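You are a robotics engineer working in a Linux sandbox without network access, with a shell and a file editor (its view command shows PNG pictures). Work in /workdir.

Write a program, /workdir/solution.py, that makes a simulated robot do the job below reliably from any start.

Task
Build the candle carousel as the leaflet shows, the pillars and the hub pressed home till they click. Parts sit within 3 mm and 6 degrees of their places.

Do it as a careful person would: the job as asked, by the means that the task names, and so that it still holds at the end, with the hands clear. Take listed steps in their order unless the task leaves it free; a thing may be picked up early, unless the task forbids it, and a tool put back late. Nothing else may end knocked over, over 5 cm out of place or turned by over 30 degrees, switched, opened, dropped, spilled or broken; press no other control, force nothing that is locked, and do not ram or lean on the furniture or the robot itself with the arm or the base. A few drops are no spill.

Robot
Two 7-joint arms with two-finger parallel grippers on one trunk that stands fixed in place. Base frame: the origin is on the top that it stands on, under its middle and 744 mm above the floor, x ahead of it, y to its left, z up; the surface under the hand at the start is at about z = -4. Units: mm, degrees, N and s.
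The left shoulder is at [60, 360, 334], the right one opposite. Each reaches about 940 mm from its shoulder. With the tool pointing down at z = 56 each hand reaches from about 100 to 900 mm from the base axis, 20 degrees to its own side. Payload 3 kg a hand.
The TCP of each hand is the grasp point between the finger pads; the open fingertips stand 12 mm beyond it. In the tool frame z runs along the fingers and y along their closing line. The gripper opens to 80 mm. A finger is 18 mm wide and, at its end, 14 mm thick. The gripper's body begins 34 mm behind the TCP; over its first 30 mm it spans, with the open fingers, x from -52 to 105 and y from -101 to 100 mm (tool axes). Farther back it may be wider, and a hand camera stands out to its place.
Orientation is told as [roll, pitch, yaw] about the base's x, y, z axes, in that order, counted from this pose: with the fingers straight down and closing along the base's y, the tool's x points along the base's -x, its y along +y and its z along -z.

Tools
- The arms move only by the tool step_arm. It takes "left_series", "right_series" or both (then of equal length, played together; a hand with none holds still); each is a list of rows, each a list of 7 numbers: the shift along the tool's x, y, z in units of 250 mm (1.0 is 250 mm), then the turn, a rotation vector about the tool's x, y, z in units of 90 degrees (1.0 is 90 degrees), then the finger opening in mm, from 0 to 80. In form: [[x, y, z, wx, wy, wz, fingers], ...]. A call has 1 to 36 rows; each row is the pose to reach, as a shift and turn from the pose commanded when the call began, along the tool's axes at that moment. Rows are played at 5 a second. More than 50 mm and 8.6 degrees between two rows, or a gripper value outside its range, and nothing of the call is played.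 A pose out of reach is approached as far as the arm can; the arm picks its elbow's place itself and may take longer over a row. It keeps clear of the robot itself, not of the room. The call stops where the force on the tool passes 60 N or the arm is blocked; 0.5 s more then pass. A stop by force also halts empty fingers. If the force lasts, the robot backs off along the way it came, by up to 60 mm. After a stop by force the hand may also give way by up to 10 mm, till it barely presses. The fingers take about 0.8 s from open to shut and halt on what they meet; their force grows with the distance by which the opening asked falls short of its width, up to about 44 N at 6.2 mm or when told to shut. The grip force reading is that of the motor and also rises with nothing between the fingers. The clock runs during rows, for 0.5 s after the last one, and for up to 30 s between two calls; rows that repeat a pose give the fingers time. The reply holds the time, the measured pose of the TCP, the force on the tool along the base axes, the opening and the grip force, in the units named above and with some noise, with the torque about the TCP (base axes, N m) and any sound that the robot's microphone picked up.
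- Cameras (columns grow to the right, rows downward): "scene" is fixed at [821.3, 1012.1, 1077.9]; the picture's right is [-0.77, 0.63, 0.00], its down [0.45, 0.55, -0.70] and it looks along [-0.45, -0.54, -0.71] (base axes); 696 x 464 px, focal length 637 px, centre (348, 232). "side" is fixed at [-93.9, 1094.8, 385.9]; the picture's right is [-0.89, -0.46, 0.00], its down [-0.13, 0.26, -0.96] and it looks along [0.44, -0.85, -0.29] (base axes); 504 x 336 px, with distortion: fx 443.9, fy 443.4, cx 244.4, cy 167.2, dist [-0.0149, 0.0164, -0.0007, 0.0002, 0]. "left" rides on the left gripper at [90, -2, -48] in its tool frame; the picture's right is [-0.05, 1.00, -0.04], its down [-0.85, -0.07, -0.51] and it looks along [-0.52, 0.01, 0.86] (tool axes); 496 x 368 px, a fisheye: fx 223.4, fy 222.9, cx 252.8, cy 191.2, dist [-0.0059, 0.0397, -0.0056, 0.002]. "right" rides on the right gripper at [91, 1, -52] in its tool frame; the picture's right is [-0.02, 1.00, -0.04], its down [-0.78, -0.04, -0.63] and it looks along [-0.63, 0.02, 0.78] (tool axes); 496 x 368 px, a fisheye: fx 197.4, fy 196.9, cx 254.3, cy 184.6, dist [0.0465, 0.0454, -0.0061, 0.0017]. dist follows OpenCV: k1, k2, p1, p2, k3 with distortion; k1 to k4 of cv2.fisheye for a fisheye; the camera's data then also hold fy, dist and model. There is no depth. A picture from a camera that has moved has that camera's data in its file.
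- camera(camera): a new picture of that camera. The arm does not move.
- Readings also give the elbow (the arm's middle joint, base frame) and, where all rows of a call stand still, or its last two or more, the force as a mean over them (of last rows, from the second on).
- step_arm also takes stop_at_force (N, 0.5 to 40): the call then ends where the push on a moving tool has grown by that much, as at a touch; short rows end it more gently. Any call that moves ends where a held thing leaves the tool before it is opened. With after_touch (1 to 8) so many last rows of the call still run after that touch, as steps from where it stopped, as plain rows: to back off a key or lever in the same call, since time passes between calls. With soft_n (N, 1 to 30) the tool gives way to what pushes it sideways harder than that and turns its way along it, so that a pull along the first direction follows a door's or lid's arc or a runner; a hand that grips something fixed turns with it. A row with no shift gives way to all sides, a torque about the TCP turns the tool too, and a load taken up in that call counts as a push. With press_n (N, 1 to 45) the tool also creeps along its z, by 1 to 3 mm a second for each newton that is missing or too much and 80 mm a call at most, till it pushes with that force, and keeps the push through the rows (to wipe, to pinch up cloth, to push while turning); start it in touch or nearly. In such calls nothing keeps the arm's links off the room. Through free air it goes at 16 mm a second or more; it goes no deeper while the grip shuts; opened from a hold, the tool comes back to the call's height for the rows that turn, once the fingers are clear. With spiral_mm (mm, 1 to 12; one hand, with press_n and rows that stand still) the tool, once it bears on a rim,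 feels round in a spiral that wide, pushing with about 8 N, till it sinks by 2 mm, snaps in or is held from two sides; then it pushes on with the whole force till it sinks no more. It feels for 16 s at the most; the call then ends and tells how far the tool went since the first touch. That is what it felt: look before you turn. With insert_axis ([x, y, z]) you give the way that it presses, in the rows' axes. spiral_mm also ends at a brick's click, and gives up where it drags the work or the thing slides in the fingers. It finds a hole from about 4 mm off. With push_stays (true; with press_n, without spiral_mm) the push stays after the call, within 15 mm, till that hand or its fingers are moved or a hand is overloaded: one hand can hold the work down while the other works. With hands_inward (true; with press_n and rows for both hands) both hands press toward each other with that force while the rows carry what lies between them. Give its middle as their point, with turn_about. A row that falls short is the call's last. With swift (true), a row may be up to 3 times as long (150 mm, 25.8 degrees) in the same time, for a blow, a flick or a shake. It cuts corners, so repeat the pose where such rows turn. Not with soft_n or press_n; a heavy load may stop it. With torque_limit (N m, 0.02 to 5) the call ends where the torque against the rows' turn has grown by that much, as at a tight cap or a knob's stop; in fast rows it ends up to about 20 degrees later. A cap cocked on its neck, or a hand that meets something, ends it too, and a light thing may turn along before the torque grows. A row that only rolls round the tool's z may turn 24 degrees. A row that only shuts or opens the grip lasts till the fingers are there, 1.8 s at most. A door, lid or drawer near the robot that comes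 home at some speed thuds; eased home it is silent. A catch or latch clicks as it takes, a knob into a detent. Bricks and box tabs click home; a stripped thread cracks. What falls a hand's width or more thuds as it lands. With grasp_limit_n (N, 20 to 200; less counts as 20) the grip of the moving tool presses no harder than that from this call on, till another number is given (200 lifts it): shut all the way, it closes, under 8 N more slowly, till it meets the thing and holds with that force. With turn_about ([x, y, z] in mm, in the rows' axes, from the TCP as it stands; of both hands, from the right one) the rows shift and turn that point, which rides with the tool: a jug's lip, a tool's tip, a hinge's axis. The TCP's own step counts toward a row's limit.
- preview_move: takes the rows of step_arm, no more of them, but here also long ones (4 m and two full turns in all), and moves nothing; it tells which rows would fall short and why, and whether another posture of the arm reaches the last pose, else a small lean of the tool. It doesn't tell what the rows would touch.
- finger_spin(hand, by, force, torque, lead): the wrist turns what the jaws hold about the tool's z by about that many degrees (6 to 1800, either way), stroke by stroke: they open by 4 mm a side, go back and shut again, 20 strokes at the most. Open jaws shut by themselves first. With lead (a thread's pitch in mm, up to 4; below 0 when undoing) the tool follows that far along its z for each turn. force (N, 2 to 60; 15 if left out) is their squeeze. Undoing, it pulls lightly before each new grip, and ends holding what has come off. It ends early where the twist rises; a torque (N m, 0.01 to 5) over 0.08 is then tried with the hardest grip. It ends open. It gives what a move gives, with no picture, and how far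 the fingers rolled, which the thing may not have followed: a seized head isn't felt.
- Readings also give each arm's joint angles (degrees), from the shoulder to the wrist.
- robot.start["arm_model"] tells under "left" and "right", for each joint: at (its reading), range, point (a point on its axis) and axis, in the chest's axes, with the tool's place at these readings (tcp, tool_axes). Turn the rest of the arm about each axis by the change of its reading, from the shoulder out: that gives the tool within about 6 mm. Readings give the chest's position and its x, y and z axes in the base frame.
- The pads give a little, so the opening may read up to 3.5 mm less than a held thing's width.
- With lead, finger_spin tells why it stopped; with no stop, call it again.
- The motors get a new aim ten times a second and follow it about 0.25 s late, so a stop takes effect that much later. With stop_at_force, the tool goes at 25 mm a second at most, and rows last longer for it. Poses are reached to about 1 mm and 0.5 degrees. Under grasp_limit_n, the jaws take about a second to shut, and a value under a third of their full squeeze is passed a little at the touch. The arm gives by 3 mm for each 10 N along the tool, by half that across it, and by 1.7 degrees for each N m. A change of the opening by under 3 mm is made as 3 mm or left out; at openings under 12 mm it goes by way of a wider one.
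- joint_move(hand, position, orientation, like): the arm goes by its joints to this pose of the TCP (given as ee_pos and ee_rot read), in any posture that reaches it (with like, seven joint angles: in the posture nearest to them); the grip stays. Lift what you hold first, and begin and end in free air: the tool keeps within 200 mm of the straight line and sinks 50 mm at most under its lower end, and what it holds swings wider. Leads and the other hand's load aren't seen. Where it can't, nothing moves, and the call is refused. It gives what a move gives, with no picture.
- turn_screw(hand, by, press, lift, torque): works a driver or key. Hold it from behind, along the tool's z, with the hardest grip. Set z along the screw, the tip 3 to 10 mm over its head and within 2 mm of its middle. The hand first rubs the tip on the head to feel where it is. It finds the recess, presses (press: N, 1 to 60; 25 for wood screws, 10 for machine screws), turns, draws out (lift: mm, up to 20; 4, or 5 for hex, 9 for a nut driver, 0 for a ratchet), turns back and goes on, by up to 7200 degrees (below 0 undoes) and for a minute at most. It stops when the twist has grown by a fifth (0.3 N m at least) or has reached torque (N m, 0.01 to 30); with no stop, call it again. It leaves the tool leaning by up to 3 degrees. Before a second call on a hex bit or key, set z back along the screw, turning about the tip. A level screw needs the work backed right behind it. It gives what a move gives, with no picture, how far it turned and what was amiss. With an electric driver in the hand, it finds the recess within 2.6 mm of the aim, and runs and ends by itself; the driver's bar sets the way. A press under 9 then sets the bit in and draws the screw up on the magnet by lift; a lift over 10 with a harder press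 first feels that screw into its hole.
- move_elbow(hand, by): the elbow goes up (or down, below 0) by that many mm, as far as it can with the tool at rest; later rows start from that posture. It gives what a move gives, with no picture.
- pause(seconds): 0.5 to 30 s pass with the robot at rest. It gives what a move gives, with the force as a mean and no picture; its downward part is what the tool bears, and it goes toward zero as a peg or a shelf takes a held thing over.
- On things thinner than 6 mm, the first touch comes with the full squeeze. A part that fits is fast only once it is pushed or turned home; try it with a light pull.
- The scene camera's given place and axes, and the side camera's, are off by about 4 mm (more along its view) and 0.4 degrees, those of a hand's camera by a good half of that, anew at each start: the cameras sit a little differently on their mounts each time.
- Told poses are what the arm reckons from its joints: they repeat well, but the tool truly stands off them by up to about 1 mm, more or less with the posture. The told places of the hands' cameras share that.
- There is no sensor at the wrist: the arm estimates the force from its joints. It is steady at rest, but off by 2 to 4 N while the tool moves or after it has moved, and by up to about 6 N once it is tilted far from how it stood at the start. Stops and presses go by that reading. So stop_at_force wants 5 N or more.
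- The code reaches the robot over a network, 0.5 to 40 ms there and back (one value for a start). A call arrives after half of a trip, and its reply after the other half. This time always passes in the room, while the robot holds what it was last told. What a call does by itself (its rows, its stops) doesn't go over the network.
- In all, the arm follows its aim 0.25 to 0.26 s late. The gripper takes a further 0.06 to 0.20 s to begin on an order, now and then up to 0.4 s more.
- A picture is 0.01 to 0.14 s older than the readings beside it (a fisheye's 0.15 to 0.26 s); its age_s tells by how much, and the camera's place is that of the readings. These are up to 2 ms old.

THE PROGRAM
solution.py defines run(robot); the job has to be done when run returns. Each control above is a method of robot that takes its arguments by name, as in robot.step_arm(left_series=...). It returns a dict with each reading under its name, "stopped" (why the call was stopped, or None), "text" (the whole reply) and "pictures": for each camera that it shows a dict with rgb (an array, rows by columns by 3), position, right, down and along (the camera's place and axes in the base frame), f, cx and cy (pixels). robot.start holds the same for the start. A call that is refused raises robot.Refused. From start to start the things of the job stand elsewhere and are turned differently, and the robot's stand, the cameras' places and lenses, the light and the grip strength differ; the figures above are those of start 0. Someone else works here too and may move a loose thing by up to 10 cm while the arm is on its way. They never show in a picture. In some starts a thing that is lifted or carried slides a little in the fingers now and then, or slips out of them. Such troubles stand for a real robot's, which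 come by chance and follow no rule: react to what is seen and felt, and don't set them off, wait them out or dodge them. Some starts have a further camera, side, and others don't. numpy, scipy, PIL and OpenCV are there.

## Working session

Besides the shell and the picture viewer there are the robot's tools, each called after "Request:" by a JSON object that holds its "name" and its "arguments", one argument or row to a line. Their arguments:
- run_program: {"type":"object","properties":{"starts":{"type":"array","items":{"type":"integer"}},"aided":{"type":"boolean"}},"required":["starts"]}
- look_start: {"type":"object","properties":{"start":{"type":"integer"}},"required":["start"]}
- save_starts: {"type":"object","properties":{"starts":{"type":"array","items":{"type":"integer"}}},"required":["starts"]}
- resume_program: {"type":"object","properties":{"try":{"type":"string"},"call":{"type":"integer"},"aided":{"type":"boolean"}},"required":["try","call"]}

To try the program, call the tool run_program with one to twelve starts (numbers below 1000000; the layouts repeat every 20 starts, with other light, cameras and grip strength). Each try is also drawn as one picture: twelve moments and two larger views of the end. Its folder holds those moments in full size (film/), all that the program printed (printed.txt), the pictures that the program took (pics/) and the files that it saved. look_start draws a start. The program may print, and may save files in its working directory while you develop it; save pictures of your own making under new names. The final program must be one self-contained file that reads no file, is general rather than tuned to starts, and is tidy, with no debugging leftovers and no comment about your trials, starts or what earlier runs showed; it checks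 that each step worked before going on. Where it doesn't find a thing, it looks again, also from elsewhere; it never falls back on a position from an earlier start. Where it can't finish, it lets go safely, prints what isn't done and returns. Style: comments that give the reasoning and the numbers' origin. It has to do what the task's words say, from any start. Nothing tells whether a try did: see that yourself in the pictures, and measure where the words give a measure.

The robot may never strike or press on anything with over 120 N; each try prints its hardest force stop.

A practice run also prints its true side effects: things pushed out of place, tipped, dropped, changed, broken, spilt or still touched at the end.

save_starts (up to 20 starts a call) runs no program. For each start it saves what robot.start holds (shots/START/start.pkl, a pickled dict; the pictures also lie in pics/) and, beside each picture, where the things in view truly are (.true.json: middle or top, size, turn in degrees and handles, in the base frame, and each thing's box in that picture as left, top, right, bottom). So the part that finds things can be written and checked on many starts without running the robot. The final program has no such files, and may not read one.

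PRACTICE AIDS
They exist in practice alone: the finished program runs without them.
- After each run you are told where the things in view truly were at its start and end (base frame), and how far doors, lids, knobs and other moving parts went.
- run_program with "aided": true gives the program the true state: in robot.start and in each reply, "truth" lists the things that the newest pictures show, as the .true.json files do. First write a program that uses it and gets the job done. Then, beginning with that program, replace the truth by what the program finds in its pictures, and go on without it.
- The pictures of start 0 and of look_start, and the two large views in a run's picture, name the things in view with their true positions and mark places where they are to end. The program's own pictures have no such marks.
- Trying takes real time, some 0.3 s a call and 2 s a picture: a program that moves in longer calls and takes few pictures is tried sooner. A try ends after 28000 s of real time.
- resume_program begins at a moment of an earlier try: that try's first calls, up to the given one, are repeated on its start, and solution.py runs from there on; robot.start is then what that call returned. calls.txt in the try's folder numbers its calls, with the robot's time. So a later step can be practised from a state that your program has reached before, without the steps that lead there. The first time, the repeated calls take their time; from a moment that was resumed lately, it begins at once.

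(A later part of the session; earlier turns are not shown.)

```bash
cd /workdir && cat src/e_parts.py src/f_vision.py | head -c 29000
```

```text
# The parts, measured in close pictures and brought to a base of 200 mm. Each has its origin in the
# middle of its foot. One factor, found from the base at each start, scales them all.
PILLAR_RING, CANDLE_RING, PEG_RING, VANE_RING = 74.0, 80.0, 35.0, 20.0
SPOTS = {"toadstool": ("red", 30), "bell": ("yellow", 150), "tree": ("green", 270)}
SHEET = pose((0, 0, 8), turn((0, 32.5, 0)))  # the leaflet leans back


def base_solids():
    solids = turned("wood", [(100, 14.8), (100, 17), (94.4, 22.5)]) + rod("brass", 8.8, 22.5, 46)
    for k in range(3):
        cup = polar(CANDLE_RING, 30 + 120 * k)
        solids += rod("red", 11.3, 22.5, 40, polar(PILLAR_RING, 90 + 120 * k))
        solids += rod("brass", 15.3, 22.5, 23.5, cup) + rod("brass", 10.4, 22.5, 38, cup)
    return solids


def disc_solids():
    solids = rod("white", 52, 0, 6.8) + rod("red", 8.6, 6.8, 34.5)
    for paint, angle in SPOTS.values():
        at = polar(PEG_RING, angle)
        solids += rod(paint, 12.1, 6.8, 7, at) + rod("brass", 2.5, 6.8, 16.5, at)
    return solids


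def crown_solids():
    solids = rod("red", 13.9, 0, 21)
    for angle in (90, 210, 330):
        solids += rod("red", 11.2, 0, 9, polar(PILLAR_RING, angle))
        solids += box("red", (0, PILLAR_RING), (-7.3, 7.3), (0.2, 8.7), upright((0, 0, 0), angle))
    return solids


def hub_solids():
    solids = rod("brass", 8.6, 0, 16) + turned("wood", [(24.7, 16), (29.1, 20.7), (29.1, 39.2)])
    for angle in range(0, 360, 60):
        solids += box("dark", (-4.6, 4.6), (-4.6, 4.6), (39.2, 39.3), upright(polar(VANE_RING, angle), angle))
    return solids


def vane_solids():
    """The blade points along x and is pitched about it."""
    blade = [(x, side * y, z) for x, y in ((32, 9.2), (86.2, 19.7), (90.7, 18), (93.8, 13.5))
             for side in (-1, 1) for z in (-1, 1)]
    return (box("wood", (-4, 4), (-4, 4), (0, 17.5)) + box("wood", (-5, 34.8), (-6, 6), (17.5, 31))
            + hull("orange", apply(pose((0, 0, 24.6), turn((30.4, 0, 0))), blade)))


def leaflet_solids():
    """An A3 sheet on its stand, with its boldest drawings as ellipses."""
    solids = box("white", (0, 5), (-207, 207), (0, 297), SHEET)
    angles = np.radians(np.arange(0, 360, 45))
    for y, z, wide, high in ((152, 211, 47, 28), (-119, 44, 35, 35), (29, 23, 23, 14), (-146, 136, 13, 12)):
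        solids += hull("print", apply(SHEET, [(x, y + wide * np.cos(a), z + high * np.sin(a))
                                              for a in angles for x in (-0.1, 0)]))
    return solids


def tray_solids():
    """The right tray. Its origin is under the middle of the vanes' rack, which runs along x."""
    solids = box("tray", (-156, 156), (-116, 165), (0, 5)) + box("brown", (-136.5, 136.5), (-11, 11), (5, 31.5))
    for xs, ys in (((-156, -152), (-116, 165)), ((152, 156), (-116, 165)),
                   ((-156, 156), (-116, -112)), ((-156, 156), (161, 165))):
        solids += box("tray", xs, ys, (0, 14.7))
    return solids


COLLAR = rod("brass", 7, 26.8, 30)
FOOT = rod("wood", 11, 0, 14)
SOLIDS = {
    "leaflet": leaflet_solids(),
    "tray": tray_solids(),
    "block": box("brown", (-10, 10), (-10, 10), (0, 24)) + COLLAR,  # the spindle stands in it
    "base": base_solids(),
    "spindle": turned("steel", [(1.3, 0), (3, 2.5), (3, 202), (2.2, 202), (2.2, 213), (0.8, 215)]) + COLLAR,
    "disc": disc_solids(),
    "bell": FOOT + turned("yellow", [(14.1, 13.5), (10.2, 25), (9.4, 34), (8.4, 38.5), (5, 45), (2.8, 45), (2.8, 50)]),
    "toadstool": FOOT + turned("white", [(7.4, 14), (6, 31)]) + turned("red", [(7, 31), (14, 33), (13.3, 39.7)])
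    + turned("white", [(13.3, 39.7), (12, 42.2)]) + turned("red", [(12, 42.2), (6.7, 48)]),
    "tree": FOOT + turned("green", [(13.9, 13.7), (7, 29), (11.4, 29), (5.7, 44.5), (7.9, 44.5), (1.3, 62)]),
    "candle": turned("red", [(5.9, 0), (6.9, 1.5), (7, 66), (3.7, 72.2)]),
    "pillar": turned("wood", [(4.8, 0), (4.8, 16), (8.9, 16), (9, 26.6), (7.1, 32.5), (8.9, 37.6), (7.7, 45.7),
                              (8.6, 94.4), (7.5, 151), (8.9, 154.6), (8.9, 166.4)]) + rod("brass", 2.8, 166.4, 178),
    "crown": crown_solids(),
    "hub": hub_solids(),
    "vane": vane_solids(),
}


def finger_shape(opening):
    """The fingers and the gripper's body as its camera sees them."""
    solids = hull("white", [(sx * x, sy * 103, z) for sx in (-1, 1) for sy in (-1, 1)
                            for x, z in ((16, -34), (21, -45), (22, -100))])
    for side in (-1, 1):
        def section(x, ys, z):
            return [(sx * x, side * (opening / 2 + y), z) for sx in (-1, 1) for y in ys]
        for paint, ys in (("dark", (0, 9.45)), ("white", (9.45, 14.5))):
            solids += hull(paint, section(8.65, ys, -5.85) + section(8.65, ys, 9) + section(6.65, ys, 11))
        solids += hull("white", section(8.65, (9.45, 14.5), -5.85) + section(10.5, (18, 26), -25))
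        solids += hull("white", section(10.5, (8, 26), -24) + section(10.5, (8, 26), -36))
    return Shape(solids)


def hand_shape(opening, lens):
    """All that rides on the tool, for clearances; lens is the camera's place in the tool's frame."""
    solids = hull("white", [(sx * x, sy * y, z) for sx in (-1, 1) for sy in (-1, 1)
                            for x, y, z in ((16, 102, -34), (21, 104, -45), (23, 104, -92), (20, 95, -102))])
    for side in (-1, 1):
        def section(x, ys, z):
            return [(sx * x, side * (opening / 2 + y), z) for sx in (-1, 1) for y in ys]
        solids += hull("white", section(9, (0, 14.5), -6) + section(9, (0, 14.5), 10) + section(7, (0, 14.5), 12))
        solids += hull("white", section(9, (6, 14.5), -6) + section(10.5, (6, 26), -25) + section(10.5, (6, 26), -34))
    solids += box("dark", (-52, -20), (-20, 20), (-90, -45))  # a box on the gripper's back
    solids += hull("dark", [lens + (x, y, z) for x, z in ((-16, -5), (4, 8), (25, -16), (5, -32)) for y in (-14, 14)])
    solids += hull("dark", [end + (0, y, z) for end in (vec(25, 0, -94), lens + (-6, 0, -19))
                            for y in (-6, 6) for z in (-6, 6)])  # the camera's stalk
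    solids += rod("white", 33, -112, -90) + rod("white", 46, -190, -112)  # flange and wrist
    solids += box("dark", (40, 88), (-18, 18), (-150, -116), upright((0, 0, 0), -135))  # the wrist's handle
    return Shape(solids)

# ---------------------------------------------------------------------------
# Seeing: a shape's outline is laid over the pictures and moved onto the edges there
# ---------------------------------------------------------------------------
def tints(rgb):
    """ln(red / green), ln(blue / green) and ln(brightness); the 8 counts calm the grain in the dark."""
    logs = np.log(np.maximum(rgb, 0) + 8)
    return np.stack([logs[..., 0] - logs[..., 1], logs[..., 2] - logs[..., 1],
                     (logs[..., 0] + logs[..., 1]) / 2], -1)


def likeness(tint, paint):
    """From 0 to 1: how well a tint agrees with a paint."""
    hue, half_angle, least, greatest = np.moveaxis(PAINT_TABLE[paint], -1, 0)
    strength = np.hypot(tint[..., 0], tint[..., 1]) + 1e-3
    off_hue = np.abs(wrap(np.degrees(np.arctan2(tint[..., 1], tint[..., 0])) - hue)) - half_angle
    misfit = ((np.maximum(off_hue, 0) / 10) ** 2 + (np.maximum(1 - strength / least, 0) / 0.35) ** 2
              + (np.maximum(strength - greatest, 0) / 0.12) ** 2)
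    return 1 / (1 + misfit ** 2)


def edge_likeness(inner, outer, paint):
    """From 0 to 1: how much it looks as if this paint ended between two tints."""
    step = inner - outer
    contrast = np.sqrt(step[..., 0] ** 2 + step[..., 1] ** 2 + 0.3 * step[..., 2] ** 2)
    contrast = np.where(paint == PAINT["dark"], -0.5 * step[..., 2], contrast)
    contrast = np.where(paint == PAINT["steel"], 2 * contrast, contrast)
    contrast = np.where((paint == PAINT["white"]) & (step[..., 2] < -0.2), 0, contrast)
    return likeness(inner, paint) * np.clip((contrast - 0.04) / 0.25, 0, 1)


def white_balance(rgb):
    """Gains that turn the commonest near-grey, which is the table's, into grey."""
    tint = tints(rgb[::3, ::3].reshape(-1, 3).astype(float))
    tint = tint[(tint[:, 2] > np.log(50)) & (tint[:, 2] < np.log(240)), :2]
    grey = np.zeros(2)
    for window in (0.3, 0.2, 0.15, 0.1, 0.07, 0.07):
        grey = np.median(tint[norm(tint - grey) < window], axis=0)
    return np.exp(-vec(grey[0], 0, grey[1]))


def restored(raw, gains):
    """The balanced picture, with a guess at what over-exposure has cut off at 255.

    The warm paints lose their red first and then their green, which turns their hue and bleaches them. Wood lies
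    amid them: it has 1.3 times as much green as blue, and its red / green is that ratio to the power of 0.6.
    """
    red, green, blue = np.moveaxis(raw * gains, -1, 0)
    cut = np.moveaxis(np.clip((raw - 245.0) / 8, 0, 1), -1, 0)
    blue += cut[2] * np.maximum(green - blue, 0)  # white stays white
    green += cut[1] * np.maximum(np.minimum(1.3 * blue - green, 2 * (green - blue)), 0)
    red += cut[0] * np.maximum(green * np.minimum(green / (blue + 1), 1.5) ** 0.6 - red, 0)  # and yellow yellow
    return np.dstack([red, green, blue]).astype(np.float32)


def camera_pose(picture):
    axes = np.array([picture["right"], picture["down"], picture["along"]], float).T
    return pose(picture["position"], Rotation.from_matrix(axes).as_matrix())


class Camera:
    """A hand's camera: where it is told to sit on the tool, and where it is found to sit."""

    def __init__(self, picture, tool):
        self.told = inverse(tool) @ camera_pose(picture)
        self.mount = self.told.copy()
        self.gains = np.ones(3)
        self.focal = vec(picture["f"], picture["fy"])
        self.centre = vec(picture["cx"], picture["cy"]) - 0.5  # told from the corner of the first pixel
        self.dist = np.array(picture["dist"], float)

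    def pixels(self, points):
        """OpenCV's fisheye model, for points in the camera's frame."""
        off_axis = np.hypot(points[..., 0], points[..., 1]) + 1e-9
        angle = np.arctan2(off_axis, points[..., 2])
        bent = angle * np.polyval([*self.dist[::-1], 1], angle * angle)
        return self.centre + self.focal * points[..., :2] * (bent / off_axis)[..., None]


class View:
    """One picture of a hand's camera, with the hand as it stood."""

    def __init__(self, camera, picture, opening):
        self.camera = camera
        self.tool = camera_pose(picture) @ inverse(camera.told)
        self.raw = picture["rgb"]
        self.hand = finger_shape(opening)
        self.load = []  # (shape, pose) of the other hand and of what was held
        self.balance()

    def balance(self):
        self.rgb = restored(self.raw, self.camera.gains)
        self.tint = tints(cv2.GaussianBlur(self.rgb, (0, 0), 0.6)).astype(np.float32)
        self._patches = {}

    @property
    def frame(self):
        return self.tool @ self.camera.mount

    @property
    def eye(self):
        return self.frame[:3, 3]

    def pixels(self, points):
        return self.camera.pixels(apply(inverse(self.frame), points))

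    def shows(self, pixels):
        """Whether pixels lie in the picture and in the lens's circle, which is about as wide."""
        height, width = self.rgb.shape[:2]
        return ((pixels > 4).all(-1) & (pixels < (width - 5, height - 5)).all(-1)
                & (norm(pixels - self.camera.centre) < 0.475 * width))

    @staticmethod
    def sample(image, pixels):
        grid = pixels.reshape(len(pixels), -1, 2).astype(np.float32)
        values = cv2.remap(image, grid, None, cv2.INTER_LINEAR, borderMode=cv2.BORDER_REPLICATE)
        return values.reshape(*pixels.shape[:-1], *image.shape[2:])

    def patches(self, paint):
        """A picture that is high where this paint stands out from what is around it."""
        if paint not in self._patches:
            like = likeness(self.tint, paint).astype(np.float32)
            if paint in (PAINT["steel"], PAINT["dark"]):
                # Neither has a colour of its own: they are thin things darker than their ground.
                ground = cv2.morphologyEx(self.tint[..., 2], cv2.MORPH_CLOSE, np.ones((11, 11)))
                like *= np.clip((ground - self.tint[..., 2]) / 0.25, 0, 1)
            self._patches[paint] = cv2.GaussianBlur(like, (0, 0), 1.2) - 0.6 * cv2.blur(like, (41, 41))
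        return self._patches[paint]

    def cast(self, shape, T, points):
        """Depth and paint at which the rays toward these points meet a shape."""
        eye = apply(inverse(T), self.eye)
        rays = unit(points.reshape(-1, 3) - self.eye) @ T[:3, :3]
        depth, paint = np.full(len(rays), np.inf), np.full(len(rays), -1)
        near = norm(np.cross(rays, shape.middle - eye)) < shape.radius
        if near.any():
            depth[near], paint[near] = shape.cast(eye, rays[near])
        paint[np.isinf(depth)] = -1
        return depth.reshape(points.shape[:-1]), paint.reshape(points.shape[:-1])

    def sees_past(self, others, points):
        """Whether the rays toward these points miss the hand and the others, which are (shape, pose) pairs."""
        return np.all([np.isinf(self.cast(*other, points)[0]) for other in [(self.hand, self.tool), *others]], axis=0)


class Outline:
    """The points of a shape at which a view should show one of its paints ending."""

    def __init__(self, view, shape, T, others=(), spacing=2.5, offset=np.eye(4)):
        """The shape stands at T @ offset, the points are kept in T's frame; others may hide some."""
        self.view = view
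        T = T @ offset
        eye = apply(inverse(T), view.eye)
        focal = view.camera.focal[0]
        local, tangent = shape.creases(eye, spacing * max(norm(eye - shape.middle), 60) / focal)
        points, tangent = apply(T, local), tangent @ T[:3, :3].T
        distance = norm(points - view.eye)
        # One pixel across the line; rays at these many pixels tell the paints on its two sides.
        across = unit(np.cross(tangent, points - view.eye)) * (distance / focal)[:, None]
        probes = points + vec(-1.5, -0.1, 0.1, 1.5)[:, None, None] * across
        depth, paint = view.cast(shape, T, probes)
        on_line = np.abs(depth[1:3] - distance) < 4
        # Of two paints, the nearer or the more telling one counts as the inside.
        flip = on_line[1] & (~on_line[0] | np.isin(paint[1], (PAINT["wood"], PAINT["white"])))
        keep = on_line.any(0) & (depth[1:3].min(0) > distance - 4) & (paint[1] != paint[2])
        keep &= (paint[0] == paint[1]) & (paint[2] == paint[3])
        self.whole = max(keep.sum(), 1)
        keep &= view.shows(view.pixels(points))
        probes = points[keep] + vec(-3, 3)[:, None, None] * across[keep]
        free = np.ones(keep.sum(), bool)
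        for other, place in [(view.hand, view.tool), *others]:
            free &= view.cast(other, place, probes)[0].min(0, initial=np.inf) > distance[keep] - 3
        keep[keep] = free
        self.points = apply(offset, local[keep])
        self.outward = (np.where(flip[:, None], -across, across) @ T[:3, :3] @ offset[:3, :3].T)[keep]
        self.paint = np.where(flip, paint[2], paint[1])[keep]

    def scores(self, poses, reach=1.5, count=90):
        """For each pose, the summed likeness of the outline's points, and how many were used."""
        chosen = np.unique(np.linspace(0, len(self.points) - 1, min(count, len(self.points))).astype(int))
        if not len(chosen):
            return np.zeros(len(poses)), 0
        sides = self.points[chosen] + vec(-reach, reach)[:, None, None] * self.outward[chosen]
        seen = inverse(self.view.frame) @ poses
        points = np.einsum("pij,snj->psni", seen[:, :3, :3], sides) + seen[:, None, None, :3, 3]
        tint = View.sample(self.view.tint, self.view.camera.pixels(points))
        return edge_likeness(tint[:, 0], tint[:, 1], self.paint[chosen]).sum(1), len(chosen)

    def find_edges(self, T, reach):
        """Looks up to reach pixels across the outline at pose T for the edge that belongs to it."""
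        pixels = self.view.pixels(apply(T, self.points))
        self.normal = unit(self.view.pixels(apply(T, self.points + self.outward)) - pixels)
        along = self.normal[:, ::-1] * (1, -1)
        steps = np.arange(-reach - 2, reach + 2.1, 0.5)
        grid = pixels[:, None] + steps[:, None] * self.normal[:, None]
        rgb = sum(View.sample(self.view.rgb, grid + k * along[:, None]) for k in (-1, 0, 1)) / 3
        tint = tints(rgb)
        change = ndimage.gaussian_filter1d(rgb, 1.3, axis=1, order=1)
        # Shadows and shading change all channels alike, so a change of hue counts more.
        slope = norm(change - 0.5 * change.mean(-1, keepdims=True))
        before, here, after = slope[:, 3:-5], slope[:, 4:-4], slope[:, 5:-3]
        like = edge_likeness(tint[:, 1:-7], tint[:, 8:], self.paint[:, None])
        merit = like * np.sqrt(here) * (here >= before) * (here > after)
        merit *= 1 - 0.4 * (steps[4:-4] / reach) ** 2
        best = np.arange(len(merit)), merit.argmax(1)
        bend = np.minimum(before[best] - 2 * here[best] + after[best], -1e-6)
        offset = steps[4:-4][best[1]] + 0.25 * np.clip((before[best] - after[best]) / bend, -1, 1)
        self.edges = pixels + offset[:, None] * self.normal
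        self.trust = like[best] * (merit[best] > 0)

    def misses(self, T):
        return ((self.view.pixels(apply(T, self.points)) - self.edges) * self.normal).sum(1)


def least_misses(misses, trust, start, reach):
    """Robust Gauss-Newton. The unknowns are scaled so that 1 is what each is expected to be off by."""
    x = np.array(start, float)
    for width in (reach, reach / 2, reach / 3, reach / 4):
        now = misses(x)
        J = np.array([(misses(x + 0.01 * step) - now) / 0.01 for step in np.eye(len(x))]).T
        weight = trust / (1 + (now / max(width, 0.6)) ** 2) ** 2
        x -= np.linalg.solve(J.T @ (weight[:, None] * J) + np.eye(len(x)), J.T @ (weight * now) + x)
    return x


def nudged(T, change, about):
    """T shifted by change[:3] and turned by change[3:], both in the frame about."""
    return about @ pose(change[:3], turn(change[3:])) @ inverse(about) @ T


def hunt(shape, views, guess, doubt, about, others=()):
    """A random search for the pose whose outline lies best on edges; it brings a Sighting within reach."""
    draws = np.random.default_rng(0).normal(size=(5, 400, 6)) * doubt
    for share, changes in zip((1, 0.8, 0.6, 0.4, 0.2), draws):
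        poses = np.array([guess, *(nudged(guess, share * change, about) for change in changes)])
        score = sum(Outline(view, shape, guess, others).scores(poses, 1 + 2 * share, 60)[0] for view in views)
        guess = poses[np.argmax(score)]
    return guess


def best_lean(shape, views, pivot, height, others=()):
    """The pose, leaning by up to 3 degrees with its axis at this height on pivot, that lies best on edges."""
    leans = [lean for lean in grid(range(-9, 10), range(-9, 10), [0]) / 3 if norm(lean) <= 3]
    poses = np.array([pose(pivot, turn(lean)) @ pose(-UP * height) for lean in leans])
    straight = pose(pivot - UP * height)
    score = sum(Outline(view, shape, straight, [*others, *view.load]).scores(poses, 2)[0] for view in views)
    return poses[np.argmax(score)]


class Sighting:
    """A pose fitted to some views. agreement: the share of the visible outline that lies on edges."""

    def __init__(self, members, views, guess, doubt, others=(), about=None, reach=4.0):
        """members: (shape, offset) pairs that move as one.

        doubt: by how many mm and degrees guess may be off, along the axes of the frame about.
        reach: how many mm from the first outline its edges are sought.
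        """
        about = pose(guess[:3, 3]) if about is None else about
        # The seventh unknown: blur makes all of an outline seem up to a third of a pixel wider or thinner.
        doubt = np.maximum(vec(*doubt, 0.3), 1e-4)
        x = np.zeros(7)

        def place(x):
            return nudged(guess, (x * doubt)[:6], about)

        def misses(x):
            T = place(x)
            return np.concatenate([line.misses(T) for line in lines]) + x[6] * doubt[6]

        hiding = {view: [*others, *(pair for pair in view.load if pair[0] is not members[0][0])] for view in views}
        self.pose, self.agreement, self.count, self.lines = guess, 0.0, 0, []
        for share in (1, 0.6, 0.3) if reach < 5 else (1, 0.7, 0.4, 0.15):
            T = place(x)
            lines = [Outline(view, shape, T, hiding[view], offset=offset)
                     for view in views for shape, offset in members]
            lines = [line for line in lines if len(line.points)]
            if not lines:
                return
            for line in lines:
                distance = norm(apply(T, line.points.mean(0)) - line.view.eye)
                pixels = np.clip(round(share * reach * line.view.camera.focal[0] / distance), 2, 14)
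                line.find_edges(T, pixels)
            trust = np.concatenate([line.trust for line in lines])
            x = least_misses(misses, trust, x, pixels)
        self.pose, self.lines, self.count = place(x), lines, len(trust)
        self.agreement = (np.minimum(trust / 0.3, 1) * (np.abs(misses(x)) < 1.3)).sum() / (len(trust) + 3)


def calibrate(camera, views, shape, guess, size_doubt, others=()):
    """Corrects the camera's mount from views of the base, which stands level, and of the fingers.

    The fingers fix the camera's place on the tool, the base its axes; the views' distances
    from each other give the base's size. Returns the base's pose and that size factor.
    """
    # The mount is said to be off by a good 2 mm, more along the view, and by 0.2 degrees.
    doubt = vec(3, 3, 5, 0.3, 0.3, 0.3, 20, 20, 20, 10, size_doubt)

    def settle(x):
        change = x * doubt
        camera.mount = camera.told @ pose(change[:3], turn(change[3:6]))
        T = pose(guess[:3, 3] + change[6:9], turn(UP * change[9]) @ guess[:3, :3])
        return T, 1 + change[10]

    def misses(x):
        T, size = settle(x)
        grown = T @ np.diag([size, size, size, 1])
        return np.concatenate([line.misses(grown) for line in lines]
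                              + [line.misses(line.view.tool) for line in pads])

    lead = inverse(camera.told) @ camera.mount
    x = np.r_[lead[:3, 3], turn_of(lead[:3, :3]), np.zeros(5)] / doubt
    for reach in (6, 4, 2.5, 2):
        T, size = settle(x)
        lines = [line for line in (Outline(view, shape, T, others) for view in views) if len(line.points)]
        pads = [pad_outline(view) for view in views]
        for line in lines:
            line.find_edges(T @ np.diag([size, size, size, 1]), reach)
        for line in pads:
            line.find_edges(line.view.tool, min(reach, 3))
        x = least_misses(misses, np.concatenate([line.trust for line in lines + pads]), x, reach)
    return settle(x)


def pad_outline(view):
    """The outline of the black pads, without their grooved inner faces."""
    line = Outline(view, view.hand, view.tool, spacing=1.5)
    dark = line.paint == PAINT["dark"]
    keep = dark & (np.abs(line.points[:, 1]) > np.abs(line.points[dark, 1]).min() + 1.5)
    line.points, line.outward, line.paint = line.points[keep], line.outward[keep], line.paint[keep]
    return line


def grid(*ranges):
    return np.stack(np.meshgrid(*ranges, indexing="ij"), -1).reshape(-1, len(ranges)).astype(float)


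def moved_copies(T, shifts):
    poses = np.tile(T, (len(shifts), 1, 1))
    poses[:, :3, 3] += shifts
    return poses


def find_pads(camera, views):
    """A first correction of the camera's place on the tool: the shift that puts the pads right."""
    for span, reach in ((9.0, 3.0), (1.8, 1.5)):
        shifts = grid(*[np.linspace(-span, span, 13)] * 3)
        score = sum(pad_outline(view).scores(view.tool @ moved_copies(np.eye(4), shifts), reach)[0]
                    for view in views)
        camera.mount = shifted(camera.mount, -shifts[score > 0.98 * score.max()].mean(0))


def likely_places(shape, views, stances, centre, span):
    """Poses within span (x, y) of centre at which the views show the shape's paints, the likeliest first.

    Each of the stances, poses over the origin, is tried at every point of a 3 mm grid.
    """
    step = 3.0 if shape.radius < 200 else 9.0
    standing = all(lean_of(stance) < 10 for stance in stances)  # else the holes in its top may not show
    core = [(point, paint) for point, paint in shape.core if standing or paint != PAINT["dark"]]
    cores = np.array([apply(stance, [point for point, _ in core]) for stance in stances])
    xs, ys = (np.arange(-half, half, step) for half in span + np.abs(cores[..., :2]).max((0, 1)))
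    cells = (grid(xs, ys, [0]) + vec(*centre[:2], 0)).reshape(len(xs), -1, 3)
    levels, paints = 5 * np.round(cores[..., 2] / 5), np.array([paint for _, paint in core])
    layers = {}  # how much of a paint the views show over each cell, at one level
    for level in np.unique(levels):
        wanted = np.unique(paints[(levels == level).any(0)])
        amounts, weights = 0, 0.05
        for view in views:
            pixels = view.pixels(cells + level * UP)
            weight = view.shows(pixels) * (300 / norm(cells - view.eye)) ** 4  # near views count most
            amounts += weight * np.array([View.sample(view.patches(paint), pixels) for paint in wanted])
            weights += weight
        layers.update({(level, paint): np.float32(amount / weights) for paint, amount in zip(wanted, amounts)})
    best, which = np.zeros(cells.shape[:2]), np.zeros(cells.shape[:2], int)
    for index, points in enumerate(cores):
        score = sum(np.roll(layers[level, paint], (round(-x / step), round(-y / step)), (0, 1))
                    for (x, y, _), level, paint in zip(points, levels[index], paints))
        which[score > best] = index
        best = np.maximum(best, score)
    peaks = (best == ndimage.maximum_filter(best, 7)) & (best > 0.1 * len(core))
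    peaks &= (np.abs(cells[..., :2] - centre[:2]) < span).all(-1)
    return [shifted(stances[which[peaks][k]], cells[peaks][k]) for k in np.argsort(-best[peaks])[:200]]
```

```bash
cd /workdir && cat src/g_world.py src/j_survey.py
```

```text
# ---------------------------------------------------------------------------
# What is known of the table: every thing's pose, found in pictures
# ---------------------------------------------------------------------------
TRAY_FLOOR = 4.8  # above the table
RIM_TOP, RACK_TOP = 16.0, 27.0  # trays and racks aren't sought; only the fingers go lower than these
RACKED = ("spindle", "candle", "pillar", "vane")  # they stand in the holes of racks
THREADED = ("disc", "crown", "hub")  # they go over the spindle
RACK = Shape(rod("brown", 12, 0, RACK_TOP))  # what hides their feet
TALLEST = 240.0  # the spindle in its bearing; the leaflet is higher only far back
# How many there are of each. They are sought in this order: the bold ones explain their colours first.
COUNTS = {"base": 1, "leaflet": 1, "disc": 1, "crown": 1, "hub": 1, "vane": 6, "pillar": 3, "tree": 1, "candle": 3,
          "toadstool": 1, "bell": 1, "spindle": 1, "tray": 1}
FLAT = ("base", "leaflet", "tray")  # they stand on the table itself and are never lifted
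# After this turn about its axis a thing looks the same. The others are round.
PERIODS = {"base": 120, "crown": 120, "hub": 60, "disc": 360, "vane": 360, "leaflet": 360, "tray": 360, "block": 90}
TABLE = vec(360, 0, 0), (280, 780)  # middle and half sides of what the arms can reach
SEEN = 0.55  # things that are there agree with their outline by 0.7 or more, look-alikes by under 0.5


class Thing:
    """It lies loose (no parent), is held (an arm) or is mounted on another thing."""

    def __init__(self, kind, shape, T, lost=False):
        self.kind, self.shape = kind, shape
        self.parent, self.local, self.seat = None, T, None
        self.lost = lost  # it has left the pose that is kept here
        self.stages = []  # the sockets on which it has been put down to be gripped anew
        self.doubts = 0  # how often it was taken for gone and found in its place
        self.clutter = np.zeros((0, 3))  # points on the low things around it, once it has left its own place

    @property
    def pose(self):
        return self.local if self.parent is None else self.parent.pose @ self.local

    @pose.setter
    def pose(self, T):
        self.local = T if self.parent is None else inverse(self.parent.pose) @ T

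    @property
    def middle(self):
        return apply(self.pose, self.shape.middle)

    def attach(self, parent, seat=None):
        T = self.pose
        self.parent, self.seat = parent, seat
        self.pose = T

    @property
    def is_lost(self):
        return self.lost or (isinstance(self.parent, Thing) and self.parent.is_lost)

    @property
    def skin(self):
        return apply(self.pose, self.shape.skin)


def nearest(views, point, count=3):
    shown = [view for view in views if view.shows(view.pixels(point))]
    return sorted(shown, key=lambda view: norm(view.eye - point))[:count]


def likeliest(sightings):
    return max(sightings, key=lambda seen: seen.agreement)


def shows_spindle(views, T):
    """Any straight edge fits the spindle's outline, so its colours must show too: a brass collar on a grey rod."""
    def shows(view):
        brass = likeness(View.sample(view.tint, view.pixels(collar)), PAINT["brass"]).max() > 0.5
        return brass and np.median(norm(View.sample(view.tint, view.pixels(shaft))[:, :2])) < 0.1

    collar = apply(T, grid(range(-4, 5, 2), range(-4, 5, 2), range(24, 31)))
    shaft = apply(T, grid([0], [0], range(40, 170)))
    return np.mean([shows(view) for view in views]) > 0.6


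class World:
    def __init__(self):
        self.things = []
        self.table = -4.0  # as the task says; the base then tells it better
        self.surveyed = False
        self.right_edge = 0.0  # the table reaches at least to this y
        self.failures = []  # tool poses at which something went wrong
        self.shapes = {}
        self.resize(0.96)

    @property
    def floor(self):
        """Up to this height there may be things that aren't known."""
        tops = [thing.skin[:, 2].max() if thing.parent else self.table + TRAY_FLOOR + thing.shape.skin[:, 2].max()
                for thing in self.things if thing.is_lost]
        return max([self.table + (TRAY_FLOOR if self.surveyed else TALLEST), *tops])

    def resize(self, scale):
        self.scale = scale
        self.shapes.update({kind: Shape(solids, scale) for kind, solids in SOLIDS.items() if kind != "leaflet"})
        for thing in self.things:
            thing.shape = self.shapes[thing.kind]

    def all(self, kind):
        return [thing for thing in self.things if thing.kind == kind]

    def the(self, kind):
        if not self.all(kind):
            raise Failed(f"the {kind} was not found")
        return self.all(kind)[0]

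    def resting(self, without=()):
        """The things whose places are known and that no hand holds."""
        return [thing for thing in self.things if thing not in without and not thing.is_lost
                and (thing.parent is None or isinstance(thing.parent, Thing))]

    def on_tray(self):
        """The loose parts that lie on the right tray."""
        tray = self.the("tray")
        return [thing for thing in self.resting() if thing.parent is None and thing.kind not in FLAT
                and tray.shape.distance(apply(inverse(tray.pose), [thing.middle]) * (1, 1, 0) + UP)[0] < 0]

    def solids(self, without=()):
        return [(thing.shape, thing.pose) for thing in self.resting(without)]

    def obstacles(self, without=()):
        """Balls (x, y, z, radius) that cover the things."""
        balls = [np.zeros((0, 4))]
        steadied = any(crown.seat for crown in self.all("crown"))
        for thing in self.resting(without):
            points, radius = thing.shape.skin, 0
            if thing.kind == "leaflet":
                sheet = apply(SHEET, grid([0], range(-207, 208, 18), range(0, 300, 17)))
                points, radius = np.vstack([sheet, grid(range(0, 200, 18), (-207, 207), [0])]) * thing.shape.scale, 8
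            elif thing.kind == "spindle" and thing.seat and not steadied:
                radius = 0.015 * points[:, 2]  # it wobbles in its bearing
            balls.append(np.c_[apply(thing.pose, points), np.zeros(len(points)) + radius])
        return np.vstack(balls)

    def stances(self, kind):
        """The poses, over the origin, in which this kind of thing is laid out."""
        foot = 0 if kind in FLAT else {"crown": 11, "vane": 13.2}.get(kind, TRAY_FLOOR)  # on rests, in a rack
        lean = {"spindle": 2.5, "vane": 2}.get(kind, 0)  # the play in their holes
        if kind in ("leaflet", "tray"):
            yaws = range(-40, 41, 4)
        elif kind in PERIODS:
            yaws = range(0, PERIODS[kind], 10 if kind in ("disc", "hub") else 6)
        else:
            yaws = range(0, 360, 30) if lean else [0]
        return [pose(UP * (self.table + foot), turn(UP * yaw) @ turn((0, lean, 0))) for yaw in yaws]

    def tumbles(self, kind):
        """The poses, over the origin, in which it may lie after a fall: on the table, on a thing or over an edge."""
        shape, poses = self.shapes[kind], []
        rests = shape.rests
        if kind not in ("vane", "crown"):  # the others look the same however far they have rolled
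            rests = {round(3 * down[2]): down for down in rests}.values()
        beds = [(0, ground) for ground in (3, 14, 26, 38)] + [(slope, 3) for slope in (-3.5, -2, -1, 1, 2, 3.5)]
        for down, (slope, ground) in product(rests, beds):
            axes = turn_onto(down + 1e-6, -UP)
            length = axes[:, 0 if kind == "vane" else 2]
            axes = turn(unit(np.cross(length + 1e-3, UP)) * slope * min(550 / shape.radius, 15)) @ axes
            T = pose((*-(axes @ shape.middle)[:2], self.table + ground - (shape.skin @ axes[2]).min()), axes)
            poses += [upright((0, 0, 0), yaw) @ T for yaw in range(0, 360, 6)]
        return poses

    def is_fallen(self, kind, T):
        return kind not in FLAT and (lean_of(T) > 7 or abs(T[2, 3] - self.stances(kind)[0][2, 3]) > 7)

    def sight_loose(self, kind, views, guess, without=(), reach=5.0):
        shape = self.shapes[kind]
        middle = apply(guess, shape.middle)
        views = nearest(views, middle, 6 if kind == "leaflet" else 3) or views[-2:]
        lean, guesses = 3 if kind in ("spindle", "vane") else 0.5, [guess]
        doubt, others = (6, 6, 2, lean, lean, 10 * (kind in PERIODS)), self.solids(without)
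        if kind == "crown" or self.is_fallen(kind, guess):  # the crown often lies askew on its rests
            doubt, reach = (6, 6, 6, 9, 9, doubt[5]), 1.6 * reach
            if kind in ("pillar", "candle") and lean_of(guess) > 45 and middle[2] < self.table + 80:
                guesses.append(guess @ pose(2 * shape.middle, turn((180, 0, 0))))  # it looks much alike end for end
        elif kind in RACKED:
            others.append((RACK, pose((*guess[:2, 3], self.table))))
            if kind == "spindle":
                guesses.append(best_lean(shape, views, apply(guess, RACK_TOP * UP), RACK_TOP, others))
        elif kind in ("leaflet", "tray"):
            doubt, reach = (15, 15, 0, 0, 0, 6), 3 * reach
        elif kind == "base":
            doubt = (6, 6, 3, 0, 0, 10)
        about = pose(middle, guess[:3, :3])
        return likeliest(Sighting([(shape, np.eye(4))], views, T, doubt, others, about, reach) for T in guesses)

    def is_free(self, shape, T):
        """Whether a shape can be at T without reaching into a known thing; the tray's holes aren't known."""
        for other, place in self.solids(self.all("tray")) if shape is not self.shapes["tray"] else []:
            if norm(apply(place, other.middle) - apply(T, shape.middle)) < other.radius + shape.radius:
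                for a, b, into in ((shape, other, inverse(place) @ T), (other, shape, inverse(T) @ place)):
                    if b.distance(apply(into, [point for point, _ in a.core])).min() < -1:
                        return False
        return True

    def search(self, kind, views, centre, span, count=1, fallen=False):
        """Up to count sightings, near centre, of things of this kind that aren't known yet."""
        shape, found, tried = self.shapes[kind], [], 0
        if kind == "spindle" and not fallen:
            return self.search_spindle(views, centre, span)
        for guess in likely_places(shape, views, self.tumbles(kind) if fallen else self.stances(kind), centre, span):
            if not self.is_free(shape, guess):
                continue
            if fallen or kind in SPOTS:  # their patches of colour place them only to a centimetre
                middle, doubt = apply(guess, shape.middle), (4, 4, 4, 6, 6, 6) if fallen else (6, 6, 0, 0, 0, 0)
                guess = hunt(shape, nearest(views, middle), guess, doubt, pose(middle), self.solids())
            seen = self.sight_loose(kind, views, guess)
            if 0.3 < seen.agreement < 0.8:
                seen = self.sight_loose(kind, views, seen.pose)
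            if kind == "disc" and seen.agreement > 0.3:  # only the colours of its spots tell these turns apart
                seen = likeliest(self.sight_loose(kind, views, seen.pose @ upright((0, 0, 0), yaw))
                                 for yaw in (0, 120, 240))
            if seen.agreement > SEEN and self.is_free(shape, seen.pose):
                if kind != "spindle" or shows_spindle([line.view for line in seen.lines], seen.pose):
                    found.append(seen)
            found.sort(key=lambda seen: -seen.agreement)
            middles = [apply(seen.pose, shape.middle) for seen in found]
            found = [seen for k, seen in enumerate(found)
                     if all(norm(middles[k] - better) > (30 if kind == "vane" else 12) for better in middles[:k])]
            tried += 1
            if tried > (3 if kind in FLAT else 20) + count or sum(seen.agreement > 0.75 for seen in found) >= count:
                break
        return found[:count]

    def add_missing(self, views, kinds=COUNTS, least=SEEN):
        """Seeks all over the table what hasn't been found yet; tells whether all is known then."""
        for kind in kinds:
            missing = COUNTS[kind] - len(self.all(kind))
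            if missing:
                found = self.search_leaflet(views) if kind == "leaflet" else self.search(kind, views, *TABLE, missing)
                self.things += [Thing(kind, self.shapes[kind], seen.pose) for seen in found
                                if seen.agreement > least or kind in ("spindle", *FLAT)]
        return all(len(self.all(kind)) == COUNTS[kind] for kind in kinds)

    def search_spindle(self, views, centre, span):
        """Steel may be as grey as the table, so the spindle is sought where its block seems to be."""
        found = []
        for block in self.search("block", views, centre, span, 3):
            seen = self.sight_loose("spindle", views, block.pose)
            found += [(2 * block.agreement + seen.agreement, seen)] if seen.agreement > 0.35 else []
        return [max(found, key=lambda pair: pair[0])[1]] if found else []

    def search_leaflet(self, views):
        """It stands behind the base, and its size varies apart from that of the parts."""
        found, behind = [], self.the("base").middle + (330, 0, 0)
        for size in (0.97, 1.0, 1.03, 0.94, 1.06, 0.91, 1.09):
            self.shapes["leaflet"] = shape = Shape(SOLIDS["leaflet"], size)
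            found += [(seen, shape) for seen in self.search("leaflet", views, behind, 260)]
            if any(seen.agreement > 0.8 for seen, _ in found):
                break
        if not found:
            return []
        seen, self.shapes["leaflet"] = max(found, key=lambda pair: pair[0].agreement)
        return [seen]

    def clutter(self, views, centre):
        """Points on the racks, rests and rims around centre: where all views show brown, or a tray's green ends."""
        steps, points = np.arange(-130, 131, 2.5), []
        for height in (RIM_TOP - 2, RACK_TOP - 4):
            cells = (grid(steps, steps, [height]) + (*centre[:2], self.table)).reshape(len(steps), -1, 3)
            counts = np.zeros((3, *cells.shape[:2]))
            for view in nearest(views, centre, 4):
                pixels = view.pixels(cells)
                bare = view.shows(pixels) & view.sees_past(view.load + self.solids(self.all("tray")), cells)
                painted = [likeness(View.sample(view.tint, pixels), PAINT[paint]) > 0.3 for paint in ("brown", "tray")]
                counts += ndimage.binary_erosion(bare) & [bare, *painted]
            seen, brown, green = counts
            table = ndimage.binary_opening((seen > 0) & (brown + green == 0), iterations=3)
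            rim = (green == seen) & ndimage.binary_dilation(table, iterations=3) & (height < RIM_TOP)
            points.append(cells[(seen > 0) & (rim | (brown == seen))])
        return np.vstack(points)

    def is_gone(self, thing, view):
        """Whether the view shows plainly that a thing is no longer where it was."""
        if norm(thing.middle - view.eye) > 420 or thing.doubts > 1 or thing.parent or thing.kind == "leaflet":
            return False
        line = Outline(view, thing.shape, thing.pose, self.solids([thing]) + view.load)
        if len(line.points) < max(15, 0.4 * line.whole):
            return False
        scores, count = line.scores(moved_copies(thing.pose, grid(range(-4, 5), range(-4, 5), [0])), count=50)
        return scores.max() < 0.3 * count

    def rack_has_risen(self, thing, start, before, after):
        """Whether a part that was lifted from start jams in its rack, whose picture then has moved with it."""
        top = grid(range(-40, 41, 2), range(-40, 41, 2), [RACK_TOP]) + (*start[:2, 3], self.table)
        free, looks = True, []
        for view, T, points in ((before, start, top), (after, thing.pose, top),
                                (after, thing.pose, apply(thing.pose @ inverse(start), top))):
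            free &= view.sees_past([(thing.shape, T)], points)
            looks.append(View.sample(view.tint, view.pixels(points)))
        stayed, risen = (norm(look - looks[0])[free].sum() for look in looks[1:])
        return risen < 0.55 * stayed  # the tray's floor, which shows around a small rack, brings the two closer

    def sight_mounted(self, thing, views):
        """The base, or a part on it, together with the parts that are fixed to that one."""
        fixed = [other for other in self.things if other.parent is thing
                 and (thing.kind in ("disc", "hub") or other.kind == "pillar")]
        members = [(thing.shape, np.eye(4))] + [(other.shape, other.local) for other in fixed]
        others = self.solids([thing, *fixed])
        if thing.kind == "base":
            return Sighting(members, views, thing.pose, (6, 6, 0.1, 0, 0, 5), others, reach=5)
        if thing.kind == "spindle":  # it leans in its bearing
            guesses = thing.pose, thing.seat.pose, best_lean(thing.shape, views, thing.seat.pose[:3, 3], 0, others)
            return likeliest(Sighting(members, views, T, (1, 1, 0.5, 2, 2, 0), others, reach=7) for T in guesses)
        # The play in its seat is small, so each fit starts from the seat's middle.
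        guess = pose(thing.seat.pose[:3, 3], thing.pose[:3, :3])
        doubt = (1.5, 1.5, 1, 2, 2, 6 * (thing.kind in PERIODS))
        seen = Sighting(members, views, guess, doubt, others, reach=5)
        if thing.kind in ("disc", "hub") and seen.agreement < 0.8:  # they spin freely, so every turn is tried
            def score(yaw):
                T = guess @ upright((0, 0, 0), yaw)
                found = [Outline(view, shape, T, others + view.load, 5, offset).scores(T[None], 4)
                         for shape, offset in members]
                return sum(score[0] for score, _ in found) / (3 + sum(count for _, count in found)) - abs(yaw) / 2000
            view = max(views, key=lambda view: sum(len(line.points) for line in seen.lines if line.view is view))
            spun = Sighting(members, views, guess @ upright((0, 0, 0), max(range(-180, 180, 6), key=score)),
                            doubt, others, reach=5)
            if spun.agreement > seen.agreement + 0.05:
                return spun
        return seen


# ---------------------------------------------------------------------------
# Keeping the picture of the table true: the first survey, and the search for what has moved
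# ---------------------------------------------------------------------------
class Lookout:
    def __init__(self, world, arms):
        self.world, self.arms = world, arms

    def sweep(self, arm, x=350, height=365):
        """Views of this arm's half of the table; tilted by 30 degrees, its camera looks straight down."""
        arm.other.park()
        views = [arm.look_from(arm.viewpoint(vec(x + ahead, y * arm.side, height + up), 0, tilt)
                               for up in (0, 60, 160) for ahead, tilt in ((0, 30), (50, 30), (0, 15)))
                 for y in (540, 370, 200, 30)]
        return [view for view in views if view]

    def survey(self):
        """Finds every thing, the table's height, the parts' scale and the cameras' true places."""
        world, views = self.world, []
        # The arm that stands farther out has the freer way.
        for arm in sorted(self.arms, key=lambda arm: -arm.side * arm.pose[1, 3]):
            arm.park()
        for arm in self.arms:
            own = self.sweep(arm)
            arm.camera.gains = np.median([white_balance(view.raw) for view in own], axis=0)
            for view in own:
                view.balance()
            find_pads(arm.camera, own)
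            views += own
        for x, least in ((250, 0.68), (480, 0.64), (None, 0.6)):  # doubtful finds wait for more views
            if (world.all("base") or self.find_base(views)) and world.add_missing(views, least=least):
                break
            if x:
                views += [view for arm in self.arms[::-1] for view in self.sweep(arm, x)]
        for kind, count in COUNTS.items():  # what is still missing may have fallen over, or moved between the views
            for _ in range(count - len(world.all(kind))):
                if kind in FLAT:
                    raise Missing(f"the {kind} was not found")
                world.things.append(Thing(kind, world.shapes[kind], world.the("base").pose, lost=True))
        self.find_lost(self.arms[0])
        world.surveyed, world.right_edge = True, world.the("tray").skin[:, 1].min() - 200
        for arm, size_doubt in zip(self.arms[::-1], (0.02, 0.001)):
            self.calibrate_camera(arm, size_doubt)
        for thing in world.things:
            seen = world.sight_loose(thing.kind, views, thing.pose, [thing])
            if thing.kind != "base" and seen.agreement > SEEN:
                thing.pose = seen.pose

    def find_base(self, views):
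        """The sizes vary by some percent, so several are tried."""
        world = self.world
        for scale in (0.96, 0.93, 0.99, 0.90, 1.02):
            world.resize(scale)
            if world.add_missing(views, ["base"]):
                base = world.the("base")
                for arm in self.arms:
                    own = nearest([view for view in views if view.camera is arm.camera], base.middle)
                    self.adopt(*calibrate(arm.camera, own, base.shape, base.pose, 0.03))
                return True
        return False

    def adopt(self, base_pose, size):
        self.world.the("base").pose = base_pose
        self.world.table = base_pose[2, 3]
        self.world.resize(self.world.scale * size)

    def calibrate_camera(self, arm, size_doubt):
        """Close views of the bare base, from both sides and with the fingers at several openings."""
        world, base = self.world, self.world.the("base")
        arm.other.park()
        for _ in range(3):
            heading, views = bearing(base.middle - arm.chain.shoulder), []
            for yaw, tilt, height, opening in ((-90, 0, 104, 80), (0, 40, 134, 50), (0, 0, 84, 20), (90, 0, 104, 80)):
                arm.grip(opening)
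                view = arm.look_from(pose(base.pose[:3, 3] + polar(15, heading + yaw + swing, height + up),
                                          tool_axes(heading + yaw + swing, tilt + more))
                                     for up in (0, 40, 90, 160) for more in (0, 20, -20) for swing in (0, 25, -25))
                if view and self.follow_moves(arm, view):
                    break
                views += [view] if view else []
            else:
                for _ in range(2):
                    self.adopt(*calibrate(arm.camera, views, base.shape, base.pose, size_doubt, world.solids([base])))
                return
        raise Failed("the base does not stay in its place")

    def follow_moves(self, arm, view):
        """Finds again whatever the view shows to have left its place; tells whether the arm went to look."""
        gone = [thing for thing in self.world.things if self.world.is_gone(thing, view)]
        for thing in gone:
            print(f"The {thing.kind} is not where it was.")
            thing.lost = True
        if gone:
            self.find_lost(arm)
        return bool(gone)

    def watch(self, arm):
        """A view in which all things are where they were."""
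        view = arm.look()
        if self.follow_moves(arm, view):
            raise Changed("something was moved")
        return view

    def find_lost(self, arm):
        """Seeks each lost thing under its last place, from more and more sides, and then all over the table."""
        for thing in [thing for thing in self.world.things if thing.lost]:
            views, last = [], vec(*thing.middle[:2], self.world.table + 20)
            arm.other.park()
            for sides, span, least in (((-50, 50), 150, 0.72), ((0, 100), 250, 0.68)):
                views += arm.look_around(last, sides=sides)
                if views and self.locate(thing, views, last, span, least):
                    break
            else:
                for x, least in ((350, 0.65), (230, 0.6), (480, SEEN)):
                    views += self.sweep(arm.other, x) + self.sweep(arm, x)
                    if self.locate(thing, views, *TABLE, least):
                        break
                else:
                    raise Missing(f"the {thing.kind} was not found")

    def locate(self, thing, views, centre, span, least):
        """Tells whether the views show the lost thing, standing or fallen, with at least this agreement."""
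        world = self.world
        guesses = [thing.pose]
        if thing.kind in ("pillar", "candle"):  # their holes let them lean by up to some 12 degrees
            guesses.append(hunt(thing.shape, views[:4], thing.pose, (2, 2, 1, 8, 8, 0), thing.pose @ pose(12 * UP)))
        seen = likeliest([*(world.sight_loose(thing.kind, views, T) for T in guesses),
                          *world.search(thing.kind, views, centre, span)])
        if thing.kind not in FLAT and seen.agreement < 0.8:
            seen = likeliest([seen, *world.search(thing.kind, views, centre, span, fallen=True)])
        if seen.agreement > least:
            T = seen.pose
            if thing.kind == "base":  # of the turns that look alike, the nearest keeps the mounted parts right
                T = T @ upright((0, 0, 0), -120 * round((bearing(T[:3, 0]) - bearing(thing.pose[:3, 0])) / 120))
                T[2, 3] = world.table
            thing.doubts += norm(T[:3, 3] - thing.pose[:3, 3]) < 5
            thing.pose, thing.lost = T, False
            thing.clutter = world.clutter(views, thing.middle)
        return not thing.lost
```

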